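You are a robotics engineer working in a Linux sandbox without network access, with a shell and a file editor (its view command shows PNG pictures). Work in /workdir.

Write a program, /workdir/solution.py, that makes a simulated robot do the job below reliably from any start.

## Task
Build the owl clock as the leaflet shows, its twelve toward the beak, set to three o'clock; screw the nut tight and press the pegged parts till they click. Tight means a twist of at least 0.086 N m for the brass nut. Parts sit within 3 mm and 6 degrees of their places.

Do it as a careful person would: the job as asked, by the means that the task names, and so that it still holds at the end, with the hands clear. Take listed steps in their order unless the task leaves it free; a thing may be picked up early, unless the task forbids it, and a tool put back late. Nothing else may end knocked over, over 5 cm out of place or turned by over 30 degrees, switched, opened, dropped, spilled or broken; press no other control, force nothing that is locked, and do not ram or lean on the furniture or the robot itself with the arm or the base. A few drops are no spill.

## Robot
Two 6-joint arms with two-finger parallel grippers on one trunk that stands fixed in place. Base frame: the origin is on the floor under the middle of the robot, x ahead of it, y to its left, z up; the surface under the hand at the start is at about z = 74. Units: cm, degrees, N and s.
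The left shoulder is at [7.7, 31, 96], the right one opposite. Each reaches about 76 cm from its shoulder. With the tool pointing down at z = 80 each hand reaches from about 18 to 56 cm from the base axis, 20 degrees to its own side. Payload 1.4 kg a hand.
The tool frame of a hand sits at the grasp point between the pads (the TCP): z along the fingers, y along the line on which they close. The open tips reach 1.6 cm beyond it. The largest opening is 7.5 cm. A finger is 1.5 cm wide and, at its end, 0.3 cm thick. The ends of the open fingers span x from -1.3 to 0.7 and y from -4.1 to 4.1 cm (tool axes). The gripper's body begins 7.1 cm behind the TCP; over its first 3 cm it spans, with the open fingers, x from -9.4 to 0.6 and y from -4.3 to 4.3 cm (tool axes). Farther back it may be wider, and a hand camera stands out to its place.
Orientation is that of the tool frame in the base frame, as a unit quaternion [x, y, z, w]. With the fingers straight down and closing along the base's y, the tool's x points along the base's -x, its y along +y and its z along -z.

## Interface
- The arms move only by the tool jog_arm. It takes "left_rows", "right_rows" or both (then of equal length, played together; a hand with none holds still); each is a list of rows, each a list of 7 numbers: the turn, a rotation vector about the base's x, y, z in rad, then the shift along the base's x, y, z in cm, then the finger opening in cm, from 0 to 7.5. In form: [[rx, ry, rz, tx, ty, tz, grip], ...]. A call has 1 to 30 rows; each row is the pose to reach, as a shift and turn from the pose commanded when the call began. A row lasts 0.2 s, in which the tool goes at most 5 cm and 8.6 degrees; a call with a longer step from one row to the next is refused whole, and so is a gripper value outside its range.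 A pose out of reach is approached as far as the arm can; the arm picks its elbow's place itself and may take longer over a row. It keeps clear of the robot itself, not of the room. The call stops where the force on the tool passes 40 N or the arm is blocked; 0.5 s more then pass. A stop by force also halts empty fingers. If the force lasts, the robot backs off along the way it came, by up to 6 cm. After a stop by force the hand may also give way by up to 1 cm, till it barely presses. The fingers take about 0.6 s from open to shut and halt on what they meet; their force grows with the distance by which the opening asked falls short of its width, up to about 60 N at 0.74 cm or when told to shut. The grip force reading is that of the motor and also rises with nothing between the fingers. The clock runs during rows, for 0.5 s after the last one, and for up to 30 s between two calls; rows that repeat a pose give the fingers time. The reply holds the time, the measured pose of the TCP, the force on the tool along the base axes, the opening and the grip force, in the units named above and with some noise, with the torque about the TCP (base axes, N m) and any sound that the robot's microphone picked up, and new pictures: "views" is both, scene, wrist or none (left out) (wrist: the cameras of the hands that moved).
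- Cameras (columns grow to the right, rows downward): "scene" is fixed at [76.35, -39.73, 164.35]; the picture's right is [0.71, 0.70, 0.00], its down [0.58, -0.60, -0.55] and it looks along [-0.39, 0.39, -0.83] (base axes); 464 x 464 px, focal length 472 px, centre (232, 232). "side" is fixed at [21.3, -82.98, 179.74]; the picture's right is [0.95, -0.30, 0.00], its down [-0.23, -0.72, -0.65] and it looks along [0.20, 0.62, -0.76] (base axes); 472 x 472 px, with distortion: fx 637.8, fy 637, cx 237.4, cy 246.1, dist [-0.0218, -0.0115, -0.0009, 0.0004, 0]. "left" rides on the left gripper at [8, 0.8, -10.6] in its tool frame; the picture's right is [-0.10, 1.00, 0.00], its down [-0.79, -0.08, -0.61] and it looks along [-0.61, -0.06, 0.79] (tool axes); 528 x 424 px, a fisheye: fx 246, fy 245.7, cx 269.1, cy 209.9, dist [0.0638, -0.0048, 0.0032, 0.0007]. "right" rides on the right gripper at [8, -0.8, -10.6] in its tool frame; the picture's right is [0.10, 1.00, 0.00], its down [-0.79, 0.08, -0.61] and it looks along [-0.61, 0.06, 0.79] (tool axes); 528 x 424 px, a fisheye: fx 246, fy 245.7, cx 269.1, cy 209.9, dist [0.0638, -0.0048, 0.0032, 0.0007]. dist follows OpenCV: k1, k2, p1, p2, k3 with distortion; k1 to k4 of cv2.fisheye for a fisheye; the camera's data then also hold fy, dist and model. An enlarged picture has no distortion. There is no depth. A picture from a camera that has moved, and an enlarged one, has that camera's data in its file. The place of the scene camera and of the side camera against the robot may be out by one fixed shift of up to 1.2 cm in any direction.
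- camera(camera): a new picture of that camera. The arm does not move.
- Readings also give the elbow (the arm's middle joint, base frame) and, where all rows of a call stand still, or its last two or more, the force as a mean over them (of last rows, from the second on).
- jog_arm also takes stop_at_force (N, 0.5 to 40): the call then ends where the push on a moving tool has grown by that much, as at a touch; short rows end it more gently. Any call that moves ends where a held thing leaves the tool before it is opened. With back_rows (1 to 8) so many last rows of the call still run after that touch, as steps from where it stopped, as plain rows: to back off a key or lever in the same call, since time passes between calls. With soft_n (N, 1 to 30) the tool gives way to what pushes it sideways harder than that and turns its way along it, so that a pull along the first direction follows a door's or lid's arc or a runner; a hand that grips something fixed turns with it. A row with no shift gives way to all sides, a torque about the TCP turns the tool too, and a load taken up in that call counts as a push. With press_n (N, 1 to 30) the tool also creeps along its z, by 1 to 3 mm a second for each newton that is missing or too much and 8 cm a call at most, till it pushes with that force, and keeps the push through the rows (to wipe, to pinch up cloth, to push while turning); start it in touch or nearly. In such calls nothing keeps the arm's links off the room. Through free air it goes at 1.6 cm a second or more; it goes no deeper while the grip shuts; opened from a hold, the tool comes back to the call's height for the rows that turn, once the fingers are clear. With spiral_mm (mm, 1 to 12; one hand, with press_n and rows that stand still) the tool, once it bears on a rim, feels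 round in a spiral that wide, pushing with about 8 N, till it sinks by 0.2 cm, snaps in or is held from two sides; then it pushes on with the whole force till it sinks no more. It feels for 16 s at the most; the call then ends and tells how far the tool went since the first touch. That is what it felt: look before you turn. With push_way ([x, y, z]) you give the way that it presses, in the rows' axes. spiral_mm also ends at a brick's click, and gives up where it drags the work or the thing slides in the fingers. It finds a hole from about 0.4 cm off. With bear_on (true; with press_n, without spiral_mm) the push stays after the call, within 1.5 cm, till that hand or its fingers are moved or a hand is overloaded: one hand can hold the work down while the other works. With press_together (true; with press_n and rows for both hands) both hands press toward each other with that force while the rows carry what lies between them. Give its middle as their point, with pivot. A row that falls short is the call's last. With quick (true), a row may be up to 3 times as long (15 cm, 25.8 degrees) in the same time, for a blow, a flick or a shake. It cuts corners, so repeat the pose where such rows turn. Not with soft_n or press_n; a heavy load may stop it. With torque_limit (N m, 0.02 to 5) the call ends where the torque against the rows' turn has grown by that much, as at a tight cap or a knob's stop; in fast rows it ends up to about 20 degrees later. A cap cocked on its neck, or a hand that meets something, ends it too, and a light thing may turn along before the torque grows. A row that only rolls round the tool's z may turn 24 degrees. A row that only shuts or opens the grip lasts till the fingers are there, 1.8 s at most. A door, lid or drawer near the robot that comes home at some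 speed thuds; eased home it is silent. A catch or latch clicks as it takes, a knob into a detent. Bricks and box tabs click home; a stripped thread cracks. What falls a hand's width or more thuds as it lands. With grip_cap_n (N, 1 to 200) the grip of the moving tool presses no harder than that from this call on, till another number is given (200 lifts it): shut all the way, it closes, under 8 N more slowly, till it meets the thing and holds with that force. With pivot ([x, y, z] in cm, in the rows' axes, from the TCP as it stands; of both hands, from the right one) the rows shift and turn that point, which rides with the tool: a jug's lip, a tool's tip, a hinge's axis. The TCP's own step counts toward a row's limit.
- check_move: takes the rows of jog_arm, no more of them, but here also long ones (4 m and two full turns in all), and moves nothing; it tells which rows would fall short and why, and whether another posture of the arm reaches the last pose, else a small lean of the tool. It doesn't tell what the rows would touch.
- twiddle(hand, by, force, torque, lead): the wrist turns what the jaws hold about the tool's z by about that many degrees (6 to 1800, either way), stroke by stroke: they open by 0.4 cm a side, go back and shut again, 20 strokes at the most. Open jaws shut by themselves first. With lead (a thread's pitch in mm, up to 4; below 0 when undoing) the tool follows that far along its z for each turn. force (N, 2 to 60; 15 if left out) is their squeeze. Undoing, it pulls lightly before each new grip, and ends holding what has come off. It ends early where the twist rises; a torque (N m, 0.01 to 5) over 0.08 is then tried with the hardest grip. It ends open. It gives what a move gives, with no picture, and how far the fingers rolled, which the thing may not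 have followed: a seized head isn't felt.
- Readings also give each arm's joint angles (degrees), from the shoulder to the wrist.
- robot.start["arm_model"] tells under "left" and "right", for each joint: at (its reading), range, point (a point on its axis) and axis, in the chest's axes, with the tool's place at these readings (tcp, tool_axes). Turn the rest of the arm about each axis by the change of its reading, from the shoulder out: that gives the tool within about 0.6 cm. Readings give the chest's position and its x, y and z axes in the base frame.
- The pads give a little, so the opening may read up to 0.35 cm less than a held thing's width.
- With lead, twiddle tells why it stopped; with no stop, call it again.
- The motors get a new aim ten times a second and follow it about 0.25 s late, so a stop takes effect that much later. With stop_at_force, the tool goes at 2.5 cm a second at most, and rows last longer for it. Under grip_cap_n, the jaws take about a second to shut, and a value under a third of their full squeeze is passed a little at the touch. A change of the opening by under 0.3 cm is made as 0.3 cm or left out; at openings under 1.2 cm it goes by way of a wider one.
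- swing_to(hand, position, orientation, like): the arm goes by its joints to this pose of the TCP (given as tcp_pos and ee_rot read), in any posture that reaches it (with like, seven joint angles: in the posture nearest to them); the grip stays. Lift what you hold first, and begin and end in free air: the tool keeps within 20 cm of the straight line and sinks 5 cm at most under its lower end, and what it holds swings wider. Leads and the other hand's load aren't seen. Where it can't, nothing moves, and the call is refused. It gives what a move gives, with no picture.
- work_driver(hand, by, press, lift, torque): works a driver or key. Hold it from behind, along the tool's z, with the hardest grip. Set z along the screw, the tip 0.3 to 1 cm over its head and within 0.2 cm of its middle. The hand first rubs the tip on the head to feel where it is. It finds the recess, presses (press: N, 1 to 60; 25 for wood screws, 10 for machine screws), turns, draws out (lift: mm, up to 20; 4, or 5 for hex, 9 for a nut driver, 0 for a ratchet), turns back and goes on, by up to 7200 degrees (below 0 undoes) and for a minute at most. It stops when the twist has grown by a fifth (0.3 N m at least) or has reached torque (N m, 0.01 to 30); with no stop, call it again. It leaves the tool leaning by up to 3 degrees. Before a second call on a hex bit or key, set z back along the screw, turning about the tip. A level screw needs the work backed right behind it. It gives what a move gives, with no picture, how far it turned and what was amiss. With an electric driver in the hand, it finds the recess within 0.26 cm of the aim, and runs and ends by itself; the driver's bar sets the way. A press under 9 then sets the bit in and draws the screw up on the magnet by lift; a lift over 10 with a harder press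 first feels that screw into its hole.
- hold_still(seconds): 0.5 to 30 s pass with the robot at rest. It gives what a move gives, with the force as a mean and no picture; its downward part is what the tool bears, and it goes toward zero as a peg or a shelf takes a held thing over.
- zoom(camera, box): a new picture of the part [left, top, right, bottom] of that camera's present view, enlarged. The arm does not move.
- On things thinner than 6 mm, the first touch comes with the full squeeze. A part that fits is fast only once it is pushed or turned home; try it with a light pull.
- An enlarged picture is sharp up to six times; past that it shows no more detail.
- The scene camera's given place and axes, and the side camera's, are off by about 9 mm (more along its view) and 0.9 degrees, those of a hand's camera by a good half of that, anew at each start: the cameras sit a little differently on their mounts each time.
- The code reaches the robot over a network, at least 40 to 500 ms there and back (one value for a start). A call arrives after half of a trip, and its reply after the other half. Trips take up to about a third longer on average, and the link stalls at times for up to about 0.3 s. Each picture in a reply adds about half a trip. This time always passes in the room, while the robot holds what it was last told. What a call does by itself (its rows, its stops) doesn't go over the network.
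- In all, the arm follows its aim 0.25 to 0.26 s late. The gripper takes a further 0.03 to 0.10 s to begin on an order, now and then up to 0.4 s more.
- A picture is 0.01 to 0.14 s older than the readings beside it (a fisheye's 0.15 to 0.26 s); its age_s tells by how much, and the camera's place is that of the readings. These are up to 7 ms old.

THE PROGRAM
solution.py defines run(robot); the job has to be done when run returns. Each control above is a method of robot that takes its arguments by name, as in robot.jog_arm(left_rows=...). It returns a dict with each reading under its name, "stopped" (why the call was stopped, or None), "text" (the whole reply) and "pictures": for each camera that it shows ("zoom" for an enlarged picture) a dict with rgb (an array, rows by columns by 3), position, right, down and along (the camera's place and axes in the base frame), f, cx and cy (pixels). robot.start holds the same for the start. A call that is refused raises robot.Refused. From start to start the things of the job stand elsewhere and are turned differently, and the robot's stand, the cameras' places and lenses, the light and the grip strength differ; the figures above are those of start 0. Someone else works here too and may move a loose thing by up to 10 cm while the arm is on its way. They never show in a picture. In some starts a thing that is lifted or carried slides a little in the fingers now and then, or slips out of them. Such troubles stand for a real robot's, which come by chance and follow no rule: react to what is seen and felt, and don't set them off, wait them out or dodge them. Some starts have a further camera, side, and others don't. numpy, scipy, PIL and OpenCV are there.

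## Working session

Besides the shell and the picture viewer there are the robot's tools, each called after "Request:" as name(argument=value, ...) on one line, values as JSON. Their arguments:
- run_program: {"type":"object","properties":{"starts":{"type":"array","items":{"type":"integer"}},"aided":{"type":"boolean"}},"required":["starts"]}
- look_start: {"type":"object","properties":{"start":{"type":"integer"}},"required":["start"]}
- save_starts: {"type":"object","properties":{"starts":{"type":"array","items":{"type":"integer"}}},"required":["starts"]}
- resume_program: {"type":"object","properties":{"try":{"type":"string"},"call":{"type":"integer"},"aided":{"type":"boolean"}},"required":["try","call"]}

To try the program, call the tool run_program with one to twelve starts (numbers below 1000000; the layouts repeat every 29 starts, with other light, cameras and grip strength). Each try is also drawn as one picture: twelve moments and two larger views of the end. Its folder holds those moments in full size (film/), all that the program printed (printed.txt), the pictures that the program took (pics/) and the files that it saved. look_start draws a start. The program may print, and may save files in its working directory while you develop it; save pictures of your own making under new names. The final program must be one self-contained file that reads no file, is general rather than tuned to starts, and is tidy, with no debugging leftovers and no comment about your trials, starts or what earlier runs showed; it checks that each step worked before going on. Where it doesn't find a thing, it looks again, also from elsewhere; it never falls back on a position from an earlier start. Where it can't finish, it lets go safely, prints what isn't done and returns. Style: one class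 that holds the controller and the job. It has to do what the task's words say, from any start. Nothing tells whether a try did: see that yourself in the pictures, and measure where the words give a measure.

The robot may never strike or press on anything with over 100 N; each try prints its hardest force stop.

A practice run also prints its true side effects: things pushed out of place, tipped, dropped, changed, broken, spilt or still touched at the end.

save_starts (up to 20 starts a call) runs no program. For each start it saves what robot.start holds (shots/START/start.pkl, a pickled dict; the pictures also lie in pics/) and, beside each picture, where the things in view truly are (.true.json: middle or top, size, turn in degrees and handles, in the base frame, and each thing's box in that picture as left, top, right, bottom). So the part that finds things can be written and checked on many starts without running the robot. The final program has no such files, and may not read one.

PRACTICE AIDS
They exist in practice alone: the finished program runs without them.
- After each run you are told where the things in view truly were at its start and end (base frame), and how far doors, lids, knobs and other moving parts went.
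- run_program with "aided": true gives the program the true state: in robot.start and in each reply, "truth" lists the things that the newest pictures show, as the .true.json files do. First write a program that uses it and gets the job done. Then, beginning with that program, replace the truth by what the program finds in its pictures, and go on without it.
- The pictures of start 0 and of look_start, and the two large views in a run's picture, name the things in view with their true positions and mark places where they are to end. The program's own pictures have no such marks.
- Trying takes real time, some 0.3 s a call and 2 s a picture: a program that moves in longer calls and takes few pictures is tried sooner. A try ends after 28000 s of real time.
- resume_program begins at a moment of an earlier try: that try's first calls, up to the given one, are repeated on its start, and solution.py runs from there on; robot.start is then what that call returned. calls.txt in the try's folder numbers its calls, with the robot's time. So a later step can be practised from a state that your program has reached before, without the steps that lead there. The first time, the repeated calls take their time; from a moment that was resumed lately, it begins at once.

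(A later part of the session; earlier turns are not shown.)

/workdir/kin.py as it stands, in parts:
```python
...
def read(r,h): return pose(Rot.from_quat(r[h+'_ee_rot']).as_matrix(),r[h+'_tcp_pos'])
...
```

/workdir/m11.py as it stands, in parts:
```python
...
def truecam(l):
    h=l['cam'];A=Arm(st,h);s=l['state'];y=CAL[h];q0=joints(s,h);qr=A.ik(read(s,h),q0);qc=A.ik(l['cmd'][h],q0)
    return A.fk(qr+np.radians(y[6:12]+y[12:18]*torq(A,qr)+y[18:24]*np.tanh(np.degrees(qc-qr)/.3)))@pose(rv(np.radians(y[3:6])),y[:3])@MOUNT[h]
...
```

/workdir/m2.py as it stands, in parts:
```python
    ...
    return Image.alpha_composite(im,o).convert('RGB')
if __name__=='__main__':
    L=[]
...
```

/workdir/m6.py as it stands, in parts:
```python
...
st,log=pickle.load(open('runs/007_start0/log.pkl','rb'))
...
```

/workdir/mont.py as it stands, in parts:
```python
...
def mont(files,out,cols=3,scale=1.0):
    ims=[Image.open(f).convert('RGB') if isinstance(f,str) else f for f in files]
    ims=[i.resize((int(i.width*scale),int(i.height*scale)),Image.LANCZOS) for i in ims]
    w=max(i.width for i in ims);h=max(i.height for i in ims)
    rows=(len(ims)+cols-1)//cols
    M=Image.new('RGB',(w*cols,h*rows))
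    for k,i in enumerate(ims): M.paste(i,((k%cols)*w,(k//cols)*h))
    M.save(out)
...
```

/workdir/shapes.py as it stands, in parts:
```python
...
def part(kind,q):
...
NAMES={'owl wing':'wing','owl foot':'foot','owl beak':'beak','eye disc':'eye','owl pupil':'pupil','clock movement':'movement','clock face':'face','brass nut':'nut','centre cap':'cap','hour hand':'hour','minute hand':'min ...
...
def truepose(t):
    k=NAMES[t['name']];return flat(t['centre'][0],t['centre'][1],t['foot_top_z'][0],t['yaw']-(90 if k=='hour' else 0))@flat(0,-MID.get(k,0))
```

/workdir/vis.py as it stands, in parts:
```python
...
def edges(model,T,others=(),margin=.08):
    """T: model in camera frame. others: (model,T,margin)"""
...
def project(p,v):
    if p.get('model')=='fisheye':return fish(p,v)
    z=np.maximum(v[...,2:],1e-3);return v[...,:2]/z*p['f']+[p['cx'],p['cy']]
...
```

```bash
cd /workdir && cat shapes.py && cat solution.py && cat m9.py && cat m10.py && cat m11.py
```

```text
from vis import *
def mirror(o):return o[::-1]*[-1,1]
def board(q):
    g=NS(**q);z=g.z
    ear=np.vstack([oval(g.ex,g.ey,g.er,n=16),[[g.e1x,12],[g.e2x,15.4]]])
    m=[solid('blue',stack(o,0,z),crease=True,pitch=.5) for o in(oval(0,g.by,g.ba,g.bb,64),oval(0,g.hy,g.ha,g.hb,48),ear,mirror(ear))]
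    for sx in(-1,1):
        for y in(g.w1,g.w2):m.append(solid('wood',stack(oval(sx*g.wx,y,g.wr,n=12),z,z+g.wh1,(z+g.wh,g.wk))))
        m.append(solid('wood',stack(box(sx*g.fx,g.fy,g.fr),z,z+g.fh1,(z+g.fh,g.fk))))
        m.append(solid('wood',stack(oval(sx*g.ix,g.iy,g.ir,n=12),z,z+g.ih1,(z+g.ih,g.ik))))
        m.append(solid('wood',stack(box(sx*(g.a+g.t),0,g.t,g.a),z,z+g.th),pitch=.4))
        m.append(solid('wood',stack(box(sx*(g.a+2*g.t+g.gap)/2,g.a+g.t,(g.a+2*g.t-g.gap)/2,g.t),z,z+g.th),pitch=.4))
    m.append(solid('wood',stack(box(0,-g.a-g.t,g.a+2*g.t,g.t),z,z+g.th),pitch=.4))
    m.append(solid('wood',stack(box(0,g.ky,g.fr),z,z+g.kh1,(z+g.kh,g.fk))))
    return m
BOARD=dict(z=1.2,ex=8.2,ey=18.,er=.4,e1x=8.82,e2x=3.95,by=0,ba=11.8,bb=10.5,hy=11,ha=9.2,hb=5.8,w1=2.6,w2=-1.2,wx=8.8,wr=.28,wh1=.67,wh=.9,wk=.8,
 fx=3.4,fy=-8.1,fr=.34,fh1=.6,fh=.9,fk=.8,ix=3.6,iy=11.5,ir=.385,ih1=1.5,ih=1.7,ik=.8,a=2.72,t=.15,th=.63,gap=.92,ky=8.3,kh1=.6,kh=.9)
def fingers(q,gap):
    g=NS(**q);out=[]
    knee=[[g.xd,0,g.zk],[g.xd,g.t1,g.zk],[g.xc,0,g.zk],[g.xc,g.t1*.5,g.zk]]
    tip=[[g.xb,g.y0,g.zt],[g.xb,g.t0,g.zt],[g.xa,g.y0,g.zt2],[g.xa,g.t0,g.zt2],[g.xm,0,g.zm]]+knee
    root=knee+[[.6,.2,-7],[g.xr,g.t2,-7],[g.xe,g.ye,-7],[-3,3,-7]]
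    for s in(-1,1):
        for P,c in((tip,'dark'),(root,'dark')):
            P=np.array(P,float);P[:,1]=s*(P[:,1]+gap/2);out.append(solid(c,P,pitch=.1 if len(P)==9 else .4))
    return out
FING=dict(xa=-.2,xb=.4,zt=1.6,zt2=1.6,y0=0,t0=.25,xm=-.8,zm=1.,xc=-1.3,xd=.5,zk=-.9,t1=.7,xr=.6,t2=3.5,xe=-4.2,ye=.1)
BODY=[solid(None,stack(box(-4.4,0,5,5),-25,-7.1))]
def joint_fit(views,build,q,free,rounds=(10,5,3,3),verbose=True,qsig=.3,X=None):
    """views: NS(p,T0,sig,key,others,arg). Views with same key share nudges."""
    q=dict(q);q0=dict(q);keys={v.key:v.sig for v in views};X=dict(X) if X else {k:np.zeros(6) for k in keys};ki={k:i for i,k in enumerate(keys)};nf=len(free)
    for reach in rounds:
        A=[];cache={}
        for v in views:
            if v.arg not in cache:
                m=build(q,v.arg);LAZY[0]=True;dm=[build({**q,f:q[f]+1e-4},v.arg) for f in free];LAZY[0]=False
                cache[v.arg]=m,[np.stack([((o[k].V-s.V)[s.a]*(1-s.fr[:,None])+(o[k].V-s.V)[s.b]*s.fr[:,None]) for o in dm],1) if nf else None for k,s in enumerate(m)]
            m,dP=cache[v.arg];x=X[v.key];T=nudge(v.T0,x,np.zeros(3))
            E=find_edges(v.p,m,T,edges(m,T,v.others),reach);v.E=E
            if len(E.w)==0:continue
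            def res(x,d=0):return((project(v.p,put(nudge(v.T0,x,np.zeros(3)),E.P+d))-E.u)*E.n).sum(1)
            r=res(x);J=np.zeros((len(r),nf+6))
            if nf:D=np.array([dP[k][i] for k,i in zip(E.K,E.I)])
            for j in range(nf):J[:,j]=(res(x,D[:,j])-r)/1e-4
            for j in range(6):J[:,nf+j]=(res(x+1e-4*np.eye(6)[j])-r)/1e-4
            A.append((np.r_[np.arange(nf),nf+6*ki[v.key]+np.arange(6)],J,r,E.w));v.r=r;v.T=T
        n=nf+6*len(keys);dx=np.zeros(n);sig=np.r_[np.full(nf,qsig),np.concatenate(list(keys.values()))];cur=np.r_[[q[f]-q0[f] for f in free],np.concatenate(list(X.values()))]
        for scale in np.geomspace(reach*.7,max(.6,reach/7),5):
            H=np.diag(sig**-2.);b=cur/sig**2
            for idx,J,r,w in A:
                w=w/(1+((r+J@dx[idx])/scale)**2)**2/scale**2;H[np.ix_(idx,idx)]+=J.T@(J*w[:,None]);b[idx]+=J.T@(w*r)
            dx=-np.linalg.solve(H,b)
        for j,f in enumerate(free):q[f]+=dx[j]
        for k in keys:X[k]=X[k]+dx[nf+6*ki[k]:][:6]
        rr=np.concatenate([(r+J@dx[idx])[w>.5] for idx,J,r,w in A])
        if verbose:print(reach,len(rr),'med',np.median(np.abs(rr)).round(3),'inl',(np.abs(rr)<1).mean().round(3))
    if verbose:print({k:round(float(v),3) for k,v in q.items()})
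    return q,X
def flag(s,**k):vars(s).update(k);return s
def both(*o):return np.vstack([x for a in o for x in(a,mirror(a))])
def part(kind,q):
    g=NS(**q);O=lambda r,n=32:oval(0,0,r,n=n)
    if kind=='wing':return [solid('navy',stack(np.vstack([oval(0,g.y1,g.a1,g.b1),oval(0,g.y2,g.a2,g.b2),oval(0,g.y3,g.r3,n=12)]),0,g.h))]+[hole('light',oval(0,y,g.r,n=12),g.h) for y in(1.9,-1.9)]
    if kind=='foot':return [solid('orange',stack(both(oval(g.x1,g.y1,g.r1,n=12),oval(g.x2,g.y2,g.r1,n=12)),0,g.h),pitch=.12)]+[solid('orange',stack(oval(x*g.tx,g.ty,g.tr,n=20),0,g.th)) for x in(-1,0,1)]+[hole('light',box(0,0,g.r),g.h)]
    if kind=='beak':return [solid('yellow',stack(both(oval(g.x1,g.y1,g.r1,n=12),oval(0,g.y2,g.r1,n=12)),0,g.h),pitch=.1),hole('light',box(0,0,g.r),g.h)]
    if kind=='eye':return [solid('white',stack(O(g.R,48),0,g.h),crease=True),hole('white',O(g.r,16),g.h)]
    if kind=='pupil':return [solid('dark',stack(O(g.R),0,g.h1,(g.h2,.55),(g.h,.1)),pitch=.12)]
    if kind=='movement':return [solid('dark',stack(box(0,0,g.a),0,g.h)),solid('white',stack(box(0,g.a+g.tl,g.tw,g.tl),g.t0,g.t1),crease=True),
        solid('brass',stack(O(g.r1,16),g.h,g.h1a,(g.h1,g.k1)),pitch=.1),solid('light',stack(O(g.r2,12),g.h1,g.h2a,(g.h2,g.k2)),pitch=.1),solid('brass',stack(O(g.r3,12),g.h2,g.h3a,(g.h3,g.k3)),pitch=.1)]
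    if kind=='face':return [flag(solid('orange',stack(O(g.R,64),0,g.h1,(g.h,g.k)),pitch=.4),clear=True),flag(solid('orange',stack(O(g.Ri,64),g.d,g.hi),pitch=.4,hole=True),waist=True),
        flag(solid('red',stack([[0,g.y1],[g.tw,g.y0],[-g.tw,g.y0]],g.d,g.d+.01),pitch=.1,crease=True),clear=True),hole('white',O(g.r,16),g.d)]
    if kind=='nut':return [solid('brass',stack(O(g.R),(0,g.k0),g.h1,(g.h,g.k)),pitch=.12)]
    if kind=='cap':return [solid('brass',stack(O(g.R),0,g.h1,(g.h,g.k)),pitch=.1)]
    c='dark' if kind=='hour' else 'red'
    return [solid(c,stack(O(g.R),0,g.h1,(g.h,.93)),pitch=.1),solid(c,stack(both(np.array([[g.w0,.5],[g.w1,g.y1],[.02,g.y2]])),0,g.t),pitch=.12),hole('light',O(g.r,12),g.h)]
PQ=dict(wing=dict(y1=1.9,a1=1.8,b1=2.2,y2=-1.,a2=1.72,b2=2.,y3=-5.4,r3=.3,h=.9,r=.34),
foot=dict(x1=1.,y1=.85,r1=.25,x2=1.5,y2=-.8,h=.9,tx=1.24,ty=-1.2,tr=.6,th=.85,r=.39),
beak=dict(x1=1.16,y1=.7,r1=.2,y2=-1.72,h=1.2,r=.39),eye=dict(R=2.5,h=.9,r=.43),pupil=dict(R=1.2,h1=1.1,h2=1.3,h=1.4),
movement=dict(a=2.6,h=1.6,tl=.7,tw=.8,t0=.3,t1=.8,r1=.45,h1a=2.9,h1=3.,k1=.85,r2=.26,h2a=3.7,h2=3.9,k2=.8,r3=.15,h3a=5.05,h3=5.2,k3=.6),
face=dict(R=6.1,h1=1.3,h=1.4,k=.98,Ri=5.55,d=.4,hi=1.35,y0=1.9,y1=2.9,tw=.55,r=.5),nut=dict(R=1.2,k0=.98,h1=.6,h=.8,k=.92),cap=dict(R=.65,h1=.7,h=1.1,k=.6),
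hour=dict(R=.75,h1=.74,h=.8,w0=.38,w1=.55,y1=2.25,y2=3.5,t=.2,r=.3),minute=dict(R=.75,h1=.74,h=.8,w0=.28,w1=.42,y1=3.85,y2=5.1,t=.2,r=.19))
NAMES={'owl wing':'wing','owl foot':'foot','owl beak':'beak','eye disc':'eye','owl pupil':'pupil','clock movement':'movement','clock face':'face','brass nut':'nut','centre cap':'cap','hour hand':'hour','minute hand':'minute','owl board':'board'}
MID=dict(wing=-.8,foot=-.35,beak=-.5,movement=.7,hour=1.38,minute=2.17,board=3.95)
def truepose(t):
    k=NAMES[t['name']];return flat(t['centre'][0],t['centre'][1],t['foot_top_z'][0],t['yaw']-(90 if k=='hour' else 0))@flat(0,-MID.get(k,0))
import sys,os,time
sys.path.insert(0,'/workdir')
from kin import *
def run(robot):
    d=Dev(robot);h='left';A=Arm(robot.start,h)
    G=tool([42,14,82],-10);d.swing(h,G);qc=reachable(A,G)
    d.move(h,G,hold=3)
    for j,band in enumerate([.6,1.8,1.3,1.,.9,.9]):
        for sg in(1,-1):
            q=qc.copy();q[j]+=sg*np.radians(band+1.);d.move(h,A.fk(q),hold=1,tag=('pre',j,sg))
            for k in range(12):
                q[j]+=sg*np.radians(.06);d.move(h,A.fk(q),hold=1,tag=('step',j,sg))
        d.move(h,G,hold=1)
    d.save()
from shapes import *
from scipy.optimize import least_squares
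st=pickle.load(open('shots/0/start.pkl','rb'))
FQ,MOUNT=pickle.load(open('tmp/fing.pkl','rb'))
q,D=pickle.load(open('tmp/board.pkl','rb'))
def torq(A,q):
    T,J,P,Ax=A.fk(q,True)
    ms=[(1,(P[1]+P[2])/2,1.47),(2,(P[2]+P[3])/2,.98),(3,(P[3]+P[4])/2,.47),(4,P[5],.4),(5,P[5]+T[:3,2]*3,.7)]
    return np.array([sum(np.cross(c-P[i],[0,0,-9.81*m])@Ax[i] for k,c,m in ms if k>=i)/100 for i in range(6)])
for h in('left','right'):
    A=Arm(st,h);print(h);S=[]
    for hh,s,cmd,Cg,T in D:
        if hh!=h:continue
        Tr=read(s,h);q0=joints(s,h);qr=A.ik(Tr,q0);qc=A.ik(cmd,q0)
        S.append((qr,qc,T@inv(MOUNT[h]),torq(A,qr),Tr,A.fk(q0)))
    print('fk vs read',np.std([s[4][:3,3]-s[5][:3,3] for s in S],0),np.mean([s[4][:3,3]-s[5][:3,3] for s in S],0))
    for name,use in(('tool',[0]),('tool+off',[0,1]),('tool+off+sag',[0,1,2]),('+backlash',[0,1,2,3]),('tool+sag+bl',[0,2,3]),('off+sag+bl',[1,2,3])):
        mask=np.r_[np.repeat([k in use for k in range(4)],6),1,1,1]
        def res(x,prior=True):
            y=x*mask;B=flat(42.3+y[24],11.5+y[25],74,-82+y[26])@flat(0,-3.95);r=[]
            for qr,qc,T,tau,_,_ in S:
                M=A.fk(qr+np.radians(y[6:12]+y[12:18]*tau+y[18:24]*np.tanh(np.degrees(qc-qr)/.3)))@pose(rv(np.radians(y[3:6])),y[:3]);Tt=B@T
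                r.append(np.r_[Tt[:3,3]-M[:3,3],np.degrees(lg(Tt[:3,:3]@M[:3,:3].T))])
            r=np.array(r)
            return np.r_[(r/[.05,.05,.05,.15,.15,.15]).ravel(),x/np.r_[1,1,1,5,5,5,[1]*6,[.5]*6,[.5]*6,.05,.05,.5]] if prior else r
        s=least_squares(res,np.zeros(27));print(name,'res',res(s.x,False).std(0).round(3))
        if name in('+backlash','tool+off+sag'):print((s.x*mask)[:24].reshape(4,6).round(2),s.x[24:])
from kin import *
import sys
st,log=pickle.load(open(sys.argv[1]+'/log.pkl','rb'));h='left';A=Arm(st,h)
def est(s):
    q=joints(s,h);q0=q.copy();Tr=read(s,h)
    T,J,_,_=A.fk(q,True);e=np.r_[Tr[:3,3]-T[:3,3],lg(Tr[:3,:3]@T[:3,:3].T)];W=np.r_[[1/.005]*3,[1/np.radians(.04)]*3]
    return q+np.linalg.lstsq(np.vstack([J*W[:,None],np.eye(6)/np.radians(.03)]),np.r_[e*W,np.zeros(6)])[0]
rows={};X=[];Y=[]
for l in log:
    s=l['state'];q=est(s);qc=A.ik(l['cmd'][h],q);J=A.fk(q,True)[1]
    tau=J.T@np.r_[np.array(s[h+'_contact_force'])/100,s[h+'_ft_torque']];X.append(np.degrees(qc-q));Y.append(tau)
    if isinstance(l['tag'],tuple):rows.setdefault(l['tag'][1:],[]).append(np.degrees(np.r_[q[l['tag'][1]],(qc-q)[l['tag'][1]]]))
for k,v in rows.items():
    v=np.array(v);print(k,'moves',np.diff(v[:,0]).round(2),'lag',v[:,1].round(2)[[0,3,6,9,12]])
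X=np.array(X);Y=np.array(Y)
for j in range(6):
    c=np.polyfit(X[:,j],Y[:,j],1);print(j,c,(Y[:,j]-np.polyval(c,X[:,j])).std()/abs(c[0]))
from shapes import *
from PIL import Image
from mont import mont
st,log=pickle.load(open('runs/007_start0/log.pkl','rb'))
_,log5=pickle.load(open('runs/005_start0/log.pkl','rb'))
FQ,MOUNT=pickle.load(open('tmp/fing.pkl','rb'));cams=pickle.load(open('tmp/cams.pkl','rb'))
exec(open('m9.py').read().split('def torq')[1].split('for h in')[0].join(['def torq','']))
CAL=dict(left=np.array([[-0.19,-0.3,-0.15,0.04,-0.05,-4.32],[-0.4,0.79,-1.22,1.66,1.39,0.2],[0,-0.03,0.23,0.45,-0.46,0],[-0.24,-0.11,-0.01,-0.03,-0.12,-0.04]]).ravel(),
right=np.array([[-0.21,-0.2,-0.06,0.03,0.12,-2.66],[0.85,-0.39,-0.59,-0.6,2.58,-0.12],[0,0.05,0.17,0.38,0.29,0],[-0.23,-0.08,-0.01,-0.03,-0.15,0.01]]).ravel())
def truecam(l):
    h=l['cam'];A=Arm(st,h);s=l['state'];y=CAL[h];q0=joints(s,h);qr=A.ik(read(s,h),q0);qc=A.ik(l['cmd'][h],q0)
    return A.fk(qr+np.radians(y[6:12]+y[12:18]*torq(A,qr)+y[18:24]*np.tanh(np.degrees(qc-qr)/.3)))@pose(rv(np.radians(y[3:6])),y[:3])@MOUNT[h]
hand=fingers(FQ,7.5)+BODY;L=[];OUT={}
for name,k in NAMES.items():
    if k=='board':continue
    V=[];m=part(k,PQ[k])
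    for l in log+log5:
        if l['tag']!=name or 't' not in l:continue
        p=l['r']['pictures']['zoom'];fixed=l['cam'] in cams
        C=cams[l['cam']] if fixed else truecam(l);oth=[] if fixed else [(hand,inv(MOUNT[l['cam']]),.2)]
        T=inv(C)@truepose(l['t']);rz=1e-4 if k in('eye','pupil','nut','cap') else .02
        fs=[fit(p,m,T@flat(dx,dy),[.5,.5,.01,1e-4,1e-4,rz],oth,(30,20,10,6,4)) for dx,dy in([(0,0)] if fixed else [(0,0),(.4,0),(-.4,0),(0,.4),(0,-.4)])];f=max(fs,key=lambda f:f.count)
        V.append(NS(p=p,T0=f.T,sig=[.3,.3,.1 if fixed else .15,.002,.002,rz] ,key=len(V),others=oth,arg=0))
    print(k,len(V));fix=dict(wing=['h'],foot=['h'],beak=['h'],eye=['h'],pupil=['h'],movement=['h3'],face=['h'],nut=['h'],cap=['h'],hour=['h'],minute=['h'])[k]
    q,X=joint_fit(V,lambda q,a:part(k,q),PQ[k],[f for f in PQ[k] if f not in fix],(14,8,5,4),qsig=.15,verbose=False)
    q,X=joint_fit(V,lambda q,a:part(k,q),q,[f for f in PQ[k] if f not in fix],(3,),qsig=.15,X=X);OUT[k]=q
    v=V[1];im=draw(v.p,v,1.5);u=v.E.u*1.5;c=(u.max(0)+u.min(0))/2;s=max(150,np.ptp(u,axis=0).max()/2+15)
    L.append(Image.fromarray(im).crop((*(c-s).astype(int),*(c+s).astype(int))).resize((390,390),Image.LANCZOS))
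mont(L,'tmp/a.png',4);pickle.dump(OUT,open('tmp/parts.pkl','wb'))
```

View /workdir/start0/pics/000_scene.png

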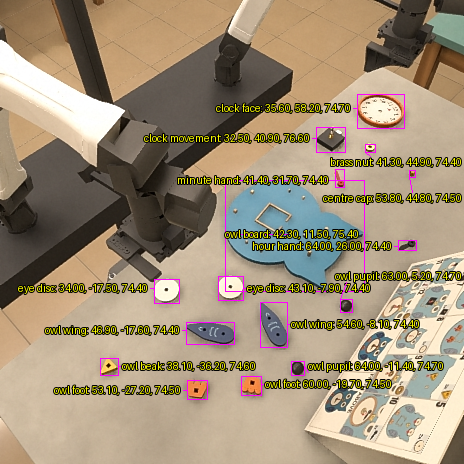

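```bash
cd /workdir && ls tmp runs runs/* | head -120; python3 -c "
import json,pickle
t=json.load(open('shots/0/pics/'+[f for f in __import__('os').listdir('shots/0/pics') if 'scene' in f and 'true' in f][0]))
print(json.dumps(t)[:2500])
s=pickle.load(open('shots/0/start.pkl','rb'))
print(s.keys()); print(s['arm_model']['left'])
"; cat runs/007_start0/printed.txt | head -30; tail -5 runs/007_start0/calls.txt
```

```text
runs:
001_start0
003_start0
004_start0
005_start0
006_start0
007_start0
008_start0

runs/001_start0:
calls.txt
film
film.png
pics
printed.txt
solution.py

runs/003_start0:
calls.txt
film
film.png
log.pkl
pics
printed.txt
solution.py

runs/004_start0:
film
film.png
pics
printed.txt
solution.py

runs/005_start0:
calls.txt
film
film.png
log.pkl
pics
printed.txt
solution.py

runs/006_start0:
calls.txt
film
film.png
log.pkl
pics
printed.txt
solution.py

runs/007_start0:
calls.txt
film
film.png
log.pkl
pics
printed.txt
solution.py

runs/008_start0:
calls.txt
film
film.png
log.pkl
pics
printed.txt
solution.py

tmp:
a.png
b.png
board.pkl
cams.pkl
fing.pkl
parts.pkl
{"time_s": 0.0, "things": [{"name": "owl board", "centre": [42.3, 11.5, 75.4], "size": [23.6, 28.9, 2.9], "yaw": -82.0, "tilt": 0, "foot_top_z": [74.0, 76.9], "box": [225, 180, 364, 291]}, {"name": "clock face", "centre": [35.6, 58.2, 74.7], "size": [12.3, 12.3, 1.4], "yaw": -36.0, "tilt": 0, "foot_top_z": [74.0, 75.4], "box": [357, 94, 404, 128]}, {"name": "eye disc", "centre": [43.1, -7.9, 74.4], "size": [5.2, 4.9, 0.9], "yaw": 108.0, "tilt": 0, "foot_top_z": [74.0, 74.9], "box": [218, 276, 243, 300]}, {"name": "eye disc", "centre": [34.0, -17.5, 74.4], "size": [5.2, 4.9, 0.9], "yaw": -165.0, "tilt": 0, "foot_top_z": [74.0, 74.9], "box": [154, 279, 179, 303]}, {"name": "clock movement", "centre": [32.5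, 40.9, 76.6], "size": [5.2, 6.6, 5.2], "yaw": -1.0, "tilt": 0, "foot_top_z": [74.0, 79.2], "box": [316, 127, 345, 152]}, {"name": "brass nut", "centre": [41.3, 44.9, 74.4], "size": [2.4, 2.4, 0.8], "yaw": 159.0, "tilt": 0, "foot_top_z": [74.0, 74.8], "box": [365, 144, 375, 152]}, {"name": "hour hand", "centre": [64.0, 26.0, 74.4], "size": [4.3, 1.5, 0.8], "yaw": -113.0, "tilt": 0, "foot_top_z": [74.0, 74.8], "box": [398, 240, 416, 250]}, {"name": "minute hand", "centre": [41.4, 31.7, 74.4], "size": [1.5, 5.8, 0.8], "yaw": 53.0, "tilt": 0, "foot_top_z": [74.0, 74.8], "box": [335, 169, 344, 187]}, {"name": "centre cap", "centre": [53.8, 44.8, 74.5], "size": [1.3, 1.3, 1.1], "yaw": -7.0, "tilt": 0, "foot_top_z": [74.0, 75.1], "box": [409, 170, 415, 177]}, {"name": "owl wing", "centre": [54.6, -8.1, 74.4], "size": [3.6, 9.8, 0.9], "yaw": -112.0, "tilt": 0, "foot_top_z": [74.0, 74.9], "box": [260, 302, 287, 347]}, {"name": "owl pupil", "centre": [64.0, -11.4, 74.7], "size": [2.4, 2.4, 1.4], "yaw": 104.0, "tilt": 0, "foot_top_z": [74.0, 75.4], "box": [291, 361, 304, 375]}, {"name": "owl foot", "centre": [60.0, -19.7, 74.5], "size": [3.7, 2.9, 0.9], "yaw": 34.0, "tilt": 0, "foot_top_z": [74.0, 74.9], "box": [241, 376, 261, 395]}, {"name": "owl wing", "centre": [46.9, -17.6, 74.4], "size": [3.6, 9.8, 0.9], "yaw": -60.0, "tilt": 0, "foot_top_z": [74.0, 74.9], "box": [186, 322, 234, 344]}, {"name": "owl pupil", "centre": [63.0, 5.2, 74.7], "size": [2.4, 2.4, 1.4], "yaw": -121.0, "tilt": 0, "foot_top_z": [74.0, 75.4], "box": [340, 299, 352, 312]}, {"name": "owl foot", "centre": [53.1, -27.2, 74.5], "size": [3.7, 2.9, 0.9], "yaw": -144.0, "tilt": 0, "foot_top_z": [74.0, 74.9], "box": [187, 380, 207, 399]}, {"name": "owl beak", "centre": [38.1, -36.2, 74.6], "size": [2
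dict_keys(['stopped', 'text', 'time_s', 'left_tcp_pos', 'left_ee_rot', 'left_contact_force', 'left_ft_torque', 'left_finger_gap', 'left_gripper_force', 'left_joint angles', 'left_elbow', 'right_tcp_pos', 'right_ee_rot', 'right_contact_force', 'right_ft_torque', 'right_finger_gap', 'right_gripper_force', 'right_joint angles', 'right_elbow', 'chest position', 'chest axes', 'pictures', 'arm_model'])
{'at': [-30.97, 24.21, 0.0, 80.62, 74.17, 90.63, -30.23], 'range': [[-148.0, 173.0], [-88.0, 118.0], [0.0, 0.0], [2.0, 175.0], [-88.0, 88.0], [2.0, 178.0], [-118.0, 118.0]], 'point': [[6.0, 30.0, -4.09], [7.72, 31.03, 0.0], [7.72, 31.03, 0.0], [17.0, 36.6, 24.08], [38.62, 49.58, 23.61], [42.12, 51.68, 16.28], [38.76, 49.71, 12.68]], 'axis': [[0.0, 0.0, -1.0], [-0.5147, 0.8574, 0.0], [0.0, 0.0, 0.0], [-0.5147, 0.8574, 0.0], [-0.5147, 0.8574, 0.0], [0.8573, 0.5146, 0.0175], [-0.0093, -0.0185, 0.9998]], 'slides': [False, False, False, False, False, False, False], 'tcp': [34.49, 49.9, -0.46], 'tool_axes': [[-0.9999, -0.013, -0.0095], [-0.0132, 0.9997, 0.0184], [0.0093, 0.0185, -0.9998]]}
309 433.5 s zoom
310 437.5 s jog_arm
311 437.7 s camera
312 438.0 s zoom
313 442.5 s jog_arm
```

```bash
cd /workdir && cat > lay.py <<'E'
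import json,os,glob,numpy as np
from shapes import *
def layout(n):
    D=[]
    for f in sorted(glob.glob(f'shots/{n}/pics/*.true.json')):
        t=json.load(open(f));t=t if isinstance(t,list) else t.get('things',t)
        for o in t:
            if o['name'] in NAMES and not any(d['name']==o['name'] and np.allclose(d['centre'],o['centre'],atol=.2) for d in D):D.append(o)
    return D
if __name__=='__main__':
  for n in range(15):
    D=layout(n);s=pickle.load(open(f'shots/{n}/start.pkl','rb'))
    print(n,len(D),' '.join(f"{NAMES[o['name']][:4]}({o['centre'][0]:.0f},{o['centre'][1]:.0f},{o['yaw']:.0f})" for o in sorted(D,key=lambda o:list(NAMES).index(o['name']))),np.round(s['left_tcp_pos']),np.round(s['right_tcp_pos']))
E
python3 lay.py
```

```text
0 16 wing(55,-8,-112) wing(47,-18,-60) foot(60,-20,34) foot(53,-27,-144) beak(38,-36,2) eye(43,-8,108) eye(34,-18,-165) pupi(64,-11,104) pupi(63,5,-121) move(32,41,-1) face(36,58,-36) nut(41,45,159) cap(54,45,-7) hour(64,26,-113) minu(41,32,53) boar(42,12,-82) [34. 50. 96.] [ 34. -19.  95.]
1 16 wing(39,-15,170) wing(37,-32,-86) foot(49,-35,152) foot(57,-6,-89) beak(54,-29,134) eye(67,-9,117) eye(49,-7,-80) pupi(48,-18,21) pupi(32,-18,38) move(41,50,17) face(53,42,-84) nut(38,37,-80) cap(31,43,28) hour(50,56,164) minu(70,33,103) boar(53,12,-84) [ 26.  46. 102.] [ 34. -19.  95.]
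2 16 wing(32,-10,10) wing(45,-20,26) foot(26,-7,-96) foot(46,-31,-92) beak(36,-24,16) eye(53,-16,174) eye(46,-40,-65) pupi(39,-10,116) pupi(30,-18,135) move(34,38,6) face(46,35,-169) nut(54,57,178) cap(64,33,-149) hour(25,34,145) minu(34,51,57) boar(45,11,-90) [32.  9. 96.] [ 33. -22.  95.]
3 16 wing(54,-5,-52) wing(60,-28,49) foot(42,-18,15) foot(48,-34,-110) beak(28,2,-6) eye(38,-3,13) eye(47,-25,5) pupi(28,-4,-138) pupi(35,-23,70) move(30,33,173) face(55,37,-147) nut(44,59,165) cap(36,56,-58) hour(30,44,-51) minu(40,51,-22) boar(46,14,-93) [35. 18. 95.] [26. -7. 98.]
4 16 wing(68,-28,27) wing(52,-12,107) foot(39,-31,99) foot(56,-30,67) beak(33,-30,-30) eye(58,-38,53) eye(41,-15,40) pupi(61,-14,146) pupi(42,-26,70) move(40,60,-166) face(58,41,-102) nut(45,37,-137) cap(42,24,-87) hour(39,40,57) minu(55,27,-81) boar(57,9,1) [31. 12. 96.] [ 29. -17. 100.]
5 16 wing(57,1,-104) wing(66,-6,94) foot(41,-17,-48) foot(36,-28,114) beak(32,0,85) eye(30,-12,67) eye(55,-7,-86) pupi(39,3,-124) pupi(47,-7,140) move(56,65,111) face(44,43,-74) nut(55,48,-47) cap(58,43,-112) hour(31,62,72) minu(31,38,125) boar(43,20,-91) [ 21.  51. 101.] [ 30. -40.  95.]
6 16 wing(50,-13,-97) wing(66,-23,-180) foot(60,-12,91) foot(37,-23,-71) beak(38,-8,28) eye(37,-34,-153) eye(50,-21,118) pupi(52,-31,-90) pupi(65,-5,-17) move(41,34,90) face(55,35,-174) nut(36,45,-20) cap(54,44,-47) hour(49,62,155) minu(40,27,-138) boar(46,8,-84) [31. 13. 95.] [ 27. -45.  99.]
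7 16 wing(47,2,93) wing(39,-22,122) foot(57,-11,-21) foot(32,-4,-155) beak(46,-4,-56) eye(56,-22,69) eye(61,-2,81) pupi(55,-3,-10) pupi(48,-17,-148) move(42,39,-18) face(55,42,-82) nut(67,61,-57) cap(68,28,69) hour(52,54,11) minu(69,37,-169) boar(50,19,-88) [34. 20. 95.] [ 36. -47.  95.]
8 16 wing(60,-5,-114) wing(62,-16,64) foot(31,7,44) foot(35,-20,147) beak(37,-10,-116) eye(49,-30,-22) eye(42,-4,-170) pupi(49,-19,-10) pupi(41,-17,-89) move(45,57,-153) face(66,37,-110) nut(42,33,8) cap(51,38,18) hour(65,49,48) minu(46,42,104) boar(51,14,-85) [35. 19. 95.] [ 28. -44. 100.]
9 16 wing(62,0,145) wing(70,-24,156) foot(47,-22,101) foot(34,-44,50) beak(43,-31,-59) eye(33,-17,-131) eye(44,-44,-15) pupi(38,-33,159) pupi(49,-33,-125) move(43,28,-115) face(47,55,62) nut(30,48,16) cap(37,36,-11) hour(63,27,38) minu(31,26,-82) boar(41,7,-87) [28. 43. 95.] [ 33. -22. 100.]
10 16 wing(66,-12,-111) wing(46,-13,74) foot(55,-16,-104) foot(61,-28,-138) beak(62,-20,20) eye(73,-36,44) eye(54,-24,-58) pupi(70,-24,-88) pupi(37,-25,59) move(48,31,-160) face(61,37,81) nut(38,34,-30) cap(60,27,120) hour(40,51,105) minu(39,41,153) boar(52,10,-97) [ 30.  15. 102.] [ 26. -46.  97.]
11 16 wing(52,-14,-76) wing(55,-28,44) foot(43,-11,-72) foot(37,-32,144) beak(41,-39,-111) eye(70,15,124) eye(70,-39,160) pupi(38,-21,-175) pupi(66,-17,91) move(44,52,43) face(47,29,-104) nut(33,21,-132) cap(74,24,147) hour(34,42,38) minu(58,28,14) boar(49,5,-90) [29. 42. 98.] [ 35. -27.  95.]
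12 16 wing(37,-36,102) wing(69,-33,-145) foot(38,-22,-60) foot(48,-16,-87) beak(48,-23,16) eye(69,-17,-10) eye(64,-6,-64) pupi(39,-28,-76) pupi(34,-15,34) move(37,30,9) face(52,38,-155) nut(32,38,171) cap(38,22,95) hour(39,52,-135) minu(30,20,-30) boar(47,5,1) [28. 44. 99.] [ 34. -20.  96.]
13 16 wing(56,-7,-105) wing(40,-13,44) foot(46,-32,-126) foot(30,-6,126) beak(43,-1,-53) eye(56,-15,-98) eye(36,-23,103) pupi(49,-25,25) pupi(55,0,37) move(48,64,57) face(65,48,40) nut(29,37,-163) cap(49,56,113) hour(39,54,100) minu(44,42,83) boar(45,18,-79) [37. 20. 95.] [ 28. -43.  98.]
14 16 wing(35,-37,26) wing(58,-13,-177) foot(25,-11,108) foot(33,-8,173) beak(30,-27,123) eye(41,-11,149) eye(38,-20,133) pupi(49,-16,-116) pupi(59,-24,15) move(31,36,113) face(44,31,2) nut(43,47,-133) cap(34,28,-65) hour(35,47,73) minu(57,43,-28) boar(39,10,-90) [ 25.  10. 101.] [ 33. -22.  95.]
```

```bash
cd /workdir && cat m6.py | head -60; cat runs/007_start0/solution.py; cat mont.py; python3 -c "
import pickle
for k,v in pickle.load(open('tmp/parts.pkl','rb')).items():print(k,{a:round(float(b),3) for a,b in v.items()})
s,l=pickle.load(open('runs/007_start0/log.pkl','rb'))
print([x for x in l if 'jog' in x['r']['text'] or 'left_tcp_pos' in x['r']][5]['r']['text'])
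p=s['pictures']['left'];print({k:v for k,v in p.items() if k!='rgb'})
p=[x for x in l if 'zoom' in x['r']['pictures']][0];print(p['box'],{k:v for k,v in p['r']['pictures']['zoom'].items() if k!='rgb'})
"
```

```text
from shapes import *
from PIL import Image
from mont import mont
st,log=pickle.load(open('runs/007_start0/log.pkl','rb'))
V=[];sig=[.4,.4,.4,.008,.008,.008]
for l in log:
    if l['tag']=='finger':
        p=list(l['r']['pictures'].values())[0];h=l['cam'];C=inv(read(l['state'],h))@camT(p)
        if ('0'+h) not in [v.key for v in V]:C0=C
        V.append(NS(p=p,T0=inv(C0),sig=sig,key='0'+h,others=[(BODY,inv(C0),.5)],arg=l['state'][h+'_finger_gap']))
for s in range(1,15):
    S=pickle.load(open(f'shots/{s}/start.pkl','rb'))
    for h in('left','right'):
        p=S['pictures'][h];C=inv(read(S,h))@camT(p);V.append(NS(p=p,T0=inv(C),sig=sig,key=f'{s}{h}',others=[(BODY,inv(C),.5)],arg=S[h+'_finger_gap']))
q,X=joint_fit(V,fingers,FING,[],(25,14,8))

q,X=joint_fit(V,fingers,FING,list(FING),(10,6,4,3,3),qsig=.15,X=X)
q,X=joint_fit(V,fingers,q,list(FING),(3,3,3,3,3,3),qsig=.3,X=X)
A=np.array([X[k] for k in X]);A[:,3:]*=57.3;print(A.mean(0),A.std(0));print(A[:2])
pickle.dump((q,{h:inv(nudge([v for v in V if v.key=='0'+h][0].T0,X['0'+h],np.zeros(3))) for h in('left','right')}),open('tmp/fing.pkl','wb'))
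import sys,os,time
sys.path.insert(0,'/workdir')
from kin import *
def run(robot):
    d=Dev(robot);rng=np.random.default_rng(1)
    truth=robot.start['truth']
    jmove(d,'right',np.radians([-30,20,85,75,90,0]))
    for h in('left','right'):
        A=Arm(robot.start,h)
        def go(G):
            q=reachable(A,G)
            if q is None:return False
            jmove(d,h,q,hold=2);return True
        go(tool([40,40 if h=='left' else -30,92],0,0))
        for g in(7.5,5.5,3.5,2,1,0,7.5):
            d.move(h,d.cmd[h],g,hold=5);d.cam(h,'finger');d.zoom(h,[150,120,390,330],'finger')
        go(tool([36,15 if h=='left' else -5,92],0,0))
        b=[t for t in d.cam(h)['truth'] if t['name']=='owl board'][0]
        n=0
        while n<30:
            c=np.array(b['centre'])+[rng.uniform(-8,12),rng.uniform(-14,14),rng.uniform(7,16)]
            if not go(tool(c,rng.uniform(-130,130),rng.uniform(-15,25),rng.uniform(-10,10))):continue
            r=d.cam(h,'board');n+=1
            if n%3==0:d.zoom(h,[150,20,390,260],'board')
        jmove(d,h,np.radians([-30*0,20,85,75,90,0]),hold=2)
        for t in truth:
            if t['name']=='owl board' or (t['centre'][1]>20)!=(h=='left'):continue
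            n=0
            for k in range(60):
                yaw=[-90,0,90][n]+rng.uniform(-30,30)*(1+k/10);lean=rng.uniform(-5,10+k/2)
                G=tool(np.array(t['centre'])*[1,1,0]+[0,0,83],yaw,lean)
                if not go(G):continue
                r=d.cam(h,'part');p=r['pictures'][h];T=camT(p)
                tt=min([x for x in r['truth'] if x['name']==t['name']] or [t],key=lambda x:np.linalg.norm(np.subtract(x['centre'],t['centre'])))
                v=(np.array(tt['centre'])-T[:3,3])@T[:3,:3];u=fish(p,v);s=max(44,246*(max(t['size'])/2+2)/np.linalg.norm(v))
                try: d.zoom(h,np.clip([u[0]-s,u[1]-s,u[0]+s,u[1]+s],0,[528,424,528,424]),t['name']);d.log[-1]['t']=tt
                except Exception as e:print(e)
                n+=1
                if n==3:break
        jmove(d,h,np.radians([-30,20,85,75,90,0]),hold=2)
    d.save()
import sys
from PIL import Image
def mont(files,out,cols=3,scale=1.0):
    ims=[Image.open(f).convert('RGB') if isinstance(f,str) else f for f in files]
    ims=[i.resize((int(i.width*scale),int(i.height*scale)),Image.LANCZOS) for i in ims]
    w=max(i.width for i in ims);h=max(i.height for i in ims)
    rows=(len(ims)+cols-1)//cols
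    M=Image.new('RGB',(w*cols,h*rows))
    for k,i in enumerate(ims): M.paste(i,((k%cols)*w,(k//cols)*h))
    M.save(out)
if __name__=='__main__':
    mont(sys.argv[4:],sys.argv[1],int(sys.argv[2]),float(sys.argv[3]))
wing {'y1': 1.696, 'a1': 1.794, 'b1': 2.4, 'y2': -0.843, 'a2': 1.734, 'b2': 2.716, 'y3': -5.403, 'r3': 0.289, 'h': 0.9, 'r': 0.336}
foot {'x1': 0.973, 'y1': 0.807, 'r1': 0.287, 'x2': 1.482, 'y2': -0.806, 'h': 0.9, 'tx': 1.245, 'ty': -1.196, 'tr': 0.587, 'th': 0.831, 'r': 0.392}
beak {'x1': 1.186, 'y1': 0.703, 'r1': 0.178, 'y2': -1.756, 'h': 1.2, 'r': 0.391}
eye {'R': 2.588, 'h': 0.9, 'r': 0.425}
pupil {'R': 1.187, 'h1': 0.92, 'h2': 1.3, 'h': 1.4}
movement {'a': 2.55, 'h': 1.529, 'tl': 0.694, 'tw': 0.774, 't0': 0.3, 't1': 0.943, 'r1': 0.488, 'h1a': 2.633, 'h1': 2.858, 'k1': 0.835, 'r2': 0.29, 'h2a': 3.596, 'h2': 3.723, 'k2': 0.85, 'r3': 0.174, 'h3a': 5.03, 'h3': 5.2, 'k3': 0.602}
face {'R': 6.102, 'h1': 1.25, 'h': 1.4, 'k': 0.976, 'Ri': 5.508, 'd': 0.399, 'hi': 1.261, 'y0': 2.23, 'y1': 3.195, 'tw': 0.572, 'r': 0.547}
nut {'R': 1.195, 'k0': 0.932, 'h1': 0.522, 'h': 0.8, 'k': 0.932}
cap {'R': 0.642, 'h1': 0.691, 'h': 1.1, 'k': 0.623}
hour {'R': 0.786, 'h1': 0.741, 'h': 0.8, 'w0': 0.393, 'w1': 0.56, 'y1': 2.294, 'y2': 3.471, 't': 0.258, 'r': 0.299}
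minute {'R': 0.787, 'h1': 0.736, 'h': 0.8, 'w0': 0.299, 'w1': 0.423, 'y1': 3.789, 'y2': 4.967, 't': 0.246, 'r': 0.197}
time_s: 14.0
left_tcp_pos: [40.03, 40.2, 92.69]
left_ee_rot: [0.003, 1.0, 0.004, 0.008]
left_contact_force: [-0.8, 0.2, 2.3]
left_mean force: [-0.12, 0.09, 1.67]
left_ft_torque: [0.05, 0.08, -0.03]
left_finger_gap: 1.99
left_gripper_force: 0.0
left_joint angles: [-14.7, 27.6, 0.0, 82.1, 69.3, 90.2, -15.1]
left_elbow: [19.8, 33.61, 119.4]
right_tcp_pos: [33.46, -45.84, 96.41]
right_ee_rot: [0.265, 0.964, -0.002, 0.005]
right_contact_force: [-3.0, 2.9, -2.1]
right_mean force: [-3.67, 2.07, -1.62]
right_ft_torque: [-0.02, -0.02, -0.09]
right_finger_gap: 7.5
right_gripper_force: 0.1
right_joint angles: [-30.0, 19.1, 0.0, 85.7, 74.6, 90.1, 0.7]
right_elbow: [15.19, -35.31, 120.91]
left joints allow a turn about the tool's z of: [100.0, -140.0]
chest position: [0.02, 0.01, 95.99]
chest axes: [[1.0, 0.0, 0.0], [0.0, 1.0, 0.0], [0.0, 0.0, 1.0]]
{'position': array([ 26.39,  50.46, 106.16]), 'right': array([0.0847, 0.9963, 0.02  ]), 'down': array([ 0.7817, -0.0788,  0.6187]), 'along': array([ 0.6179, -0.0368, -0.7853]), 'f': 246.0, 'cx': 269.1, 'cy': 209.9, 'fy': 245.7, 'dist': array([ 0.0638, -0.0048,  0.0032,  0.0007]), 'model': 'fisheye', 'age_s': 0.181}
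[150, 120, 390, 330] {'position': array([ 31.87,  41.03, 103.5 ]), 'right': array([0.1058, 0.9943, 0.0132]), 'down': array([ 0.7741, -0.0907,  0.6265]), 'along': array([ 0.6241, -0.0561, -0.7793]), 'f': 470.2, 'cx': 261.5, 'cy': 227.3, 'age_s': 0.185}
```

```bash
cd /workdir && cat > m12.py <<'E'
exec(open('m11.py').read().split("for name,k in NAMES")[0])
PP=pickle.load(open('tmp/parts.pkl','rb'))
for name in('clock movement','brass nut','centre cap','eye disc'):
    k=NAMES[name];n=0
    for l in log:
        if l['tag']!=name:continue
        p=l['r']['pictures']['zoom'];C=truecam(l);T=inv(C)@truepose(l['t']);m=part(k,PP[k]);E=edges(m,T)
        im=p['rgb'].copy()
        for u in project(p,put(T,E.P)):cv2.circle(im,tuple(int(v) for v in u),1,(0,255,0),-1)
        print(k,l['t']['centre'],l['t']['yaw'],l['cam'])
        L.append(Image.fromarray(im).resize((350,350)));n+=1
        if n==3:break
mont(L,'tmp/a.png',4)
E
python3 m12.py
```

```text
movement [32.5, 40.9, 76.6] -1.0 left
movement [32.5, 40.9, 76.6] -1.0 left
movement [32.5, 40.9, 76.6] -1.0 left
nut [41.3, 44.9, 74.4] 159.0 left
nut [41.3, 44.9, 74.4] 159.0 left
nut [41.3, 44.9, 74.4] 159.0 left
cap [53.8, 44.8, 74.5] -7.0 left
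cap [53.8, 44.8, 74.5] -7.0 left
cap [53.8, 44.8, 74.5] -7.0 left
eye [43.1, -7.9, 74.4] 108.0 right
eye [43.1, -7.9, 74.4] 108.0 right
eye [43.1, -7.9, 74.4] 108.0 right
```

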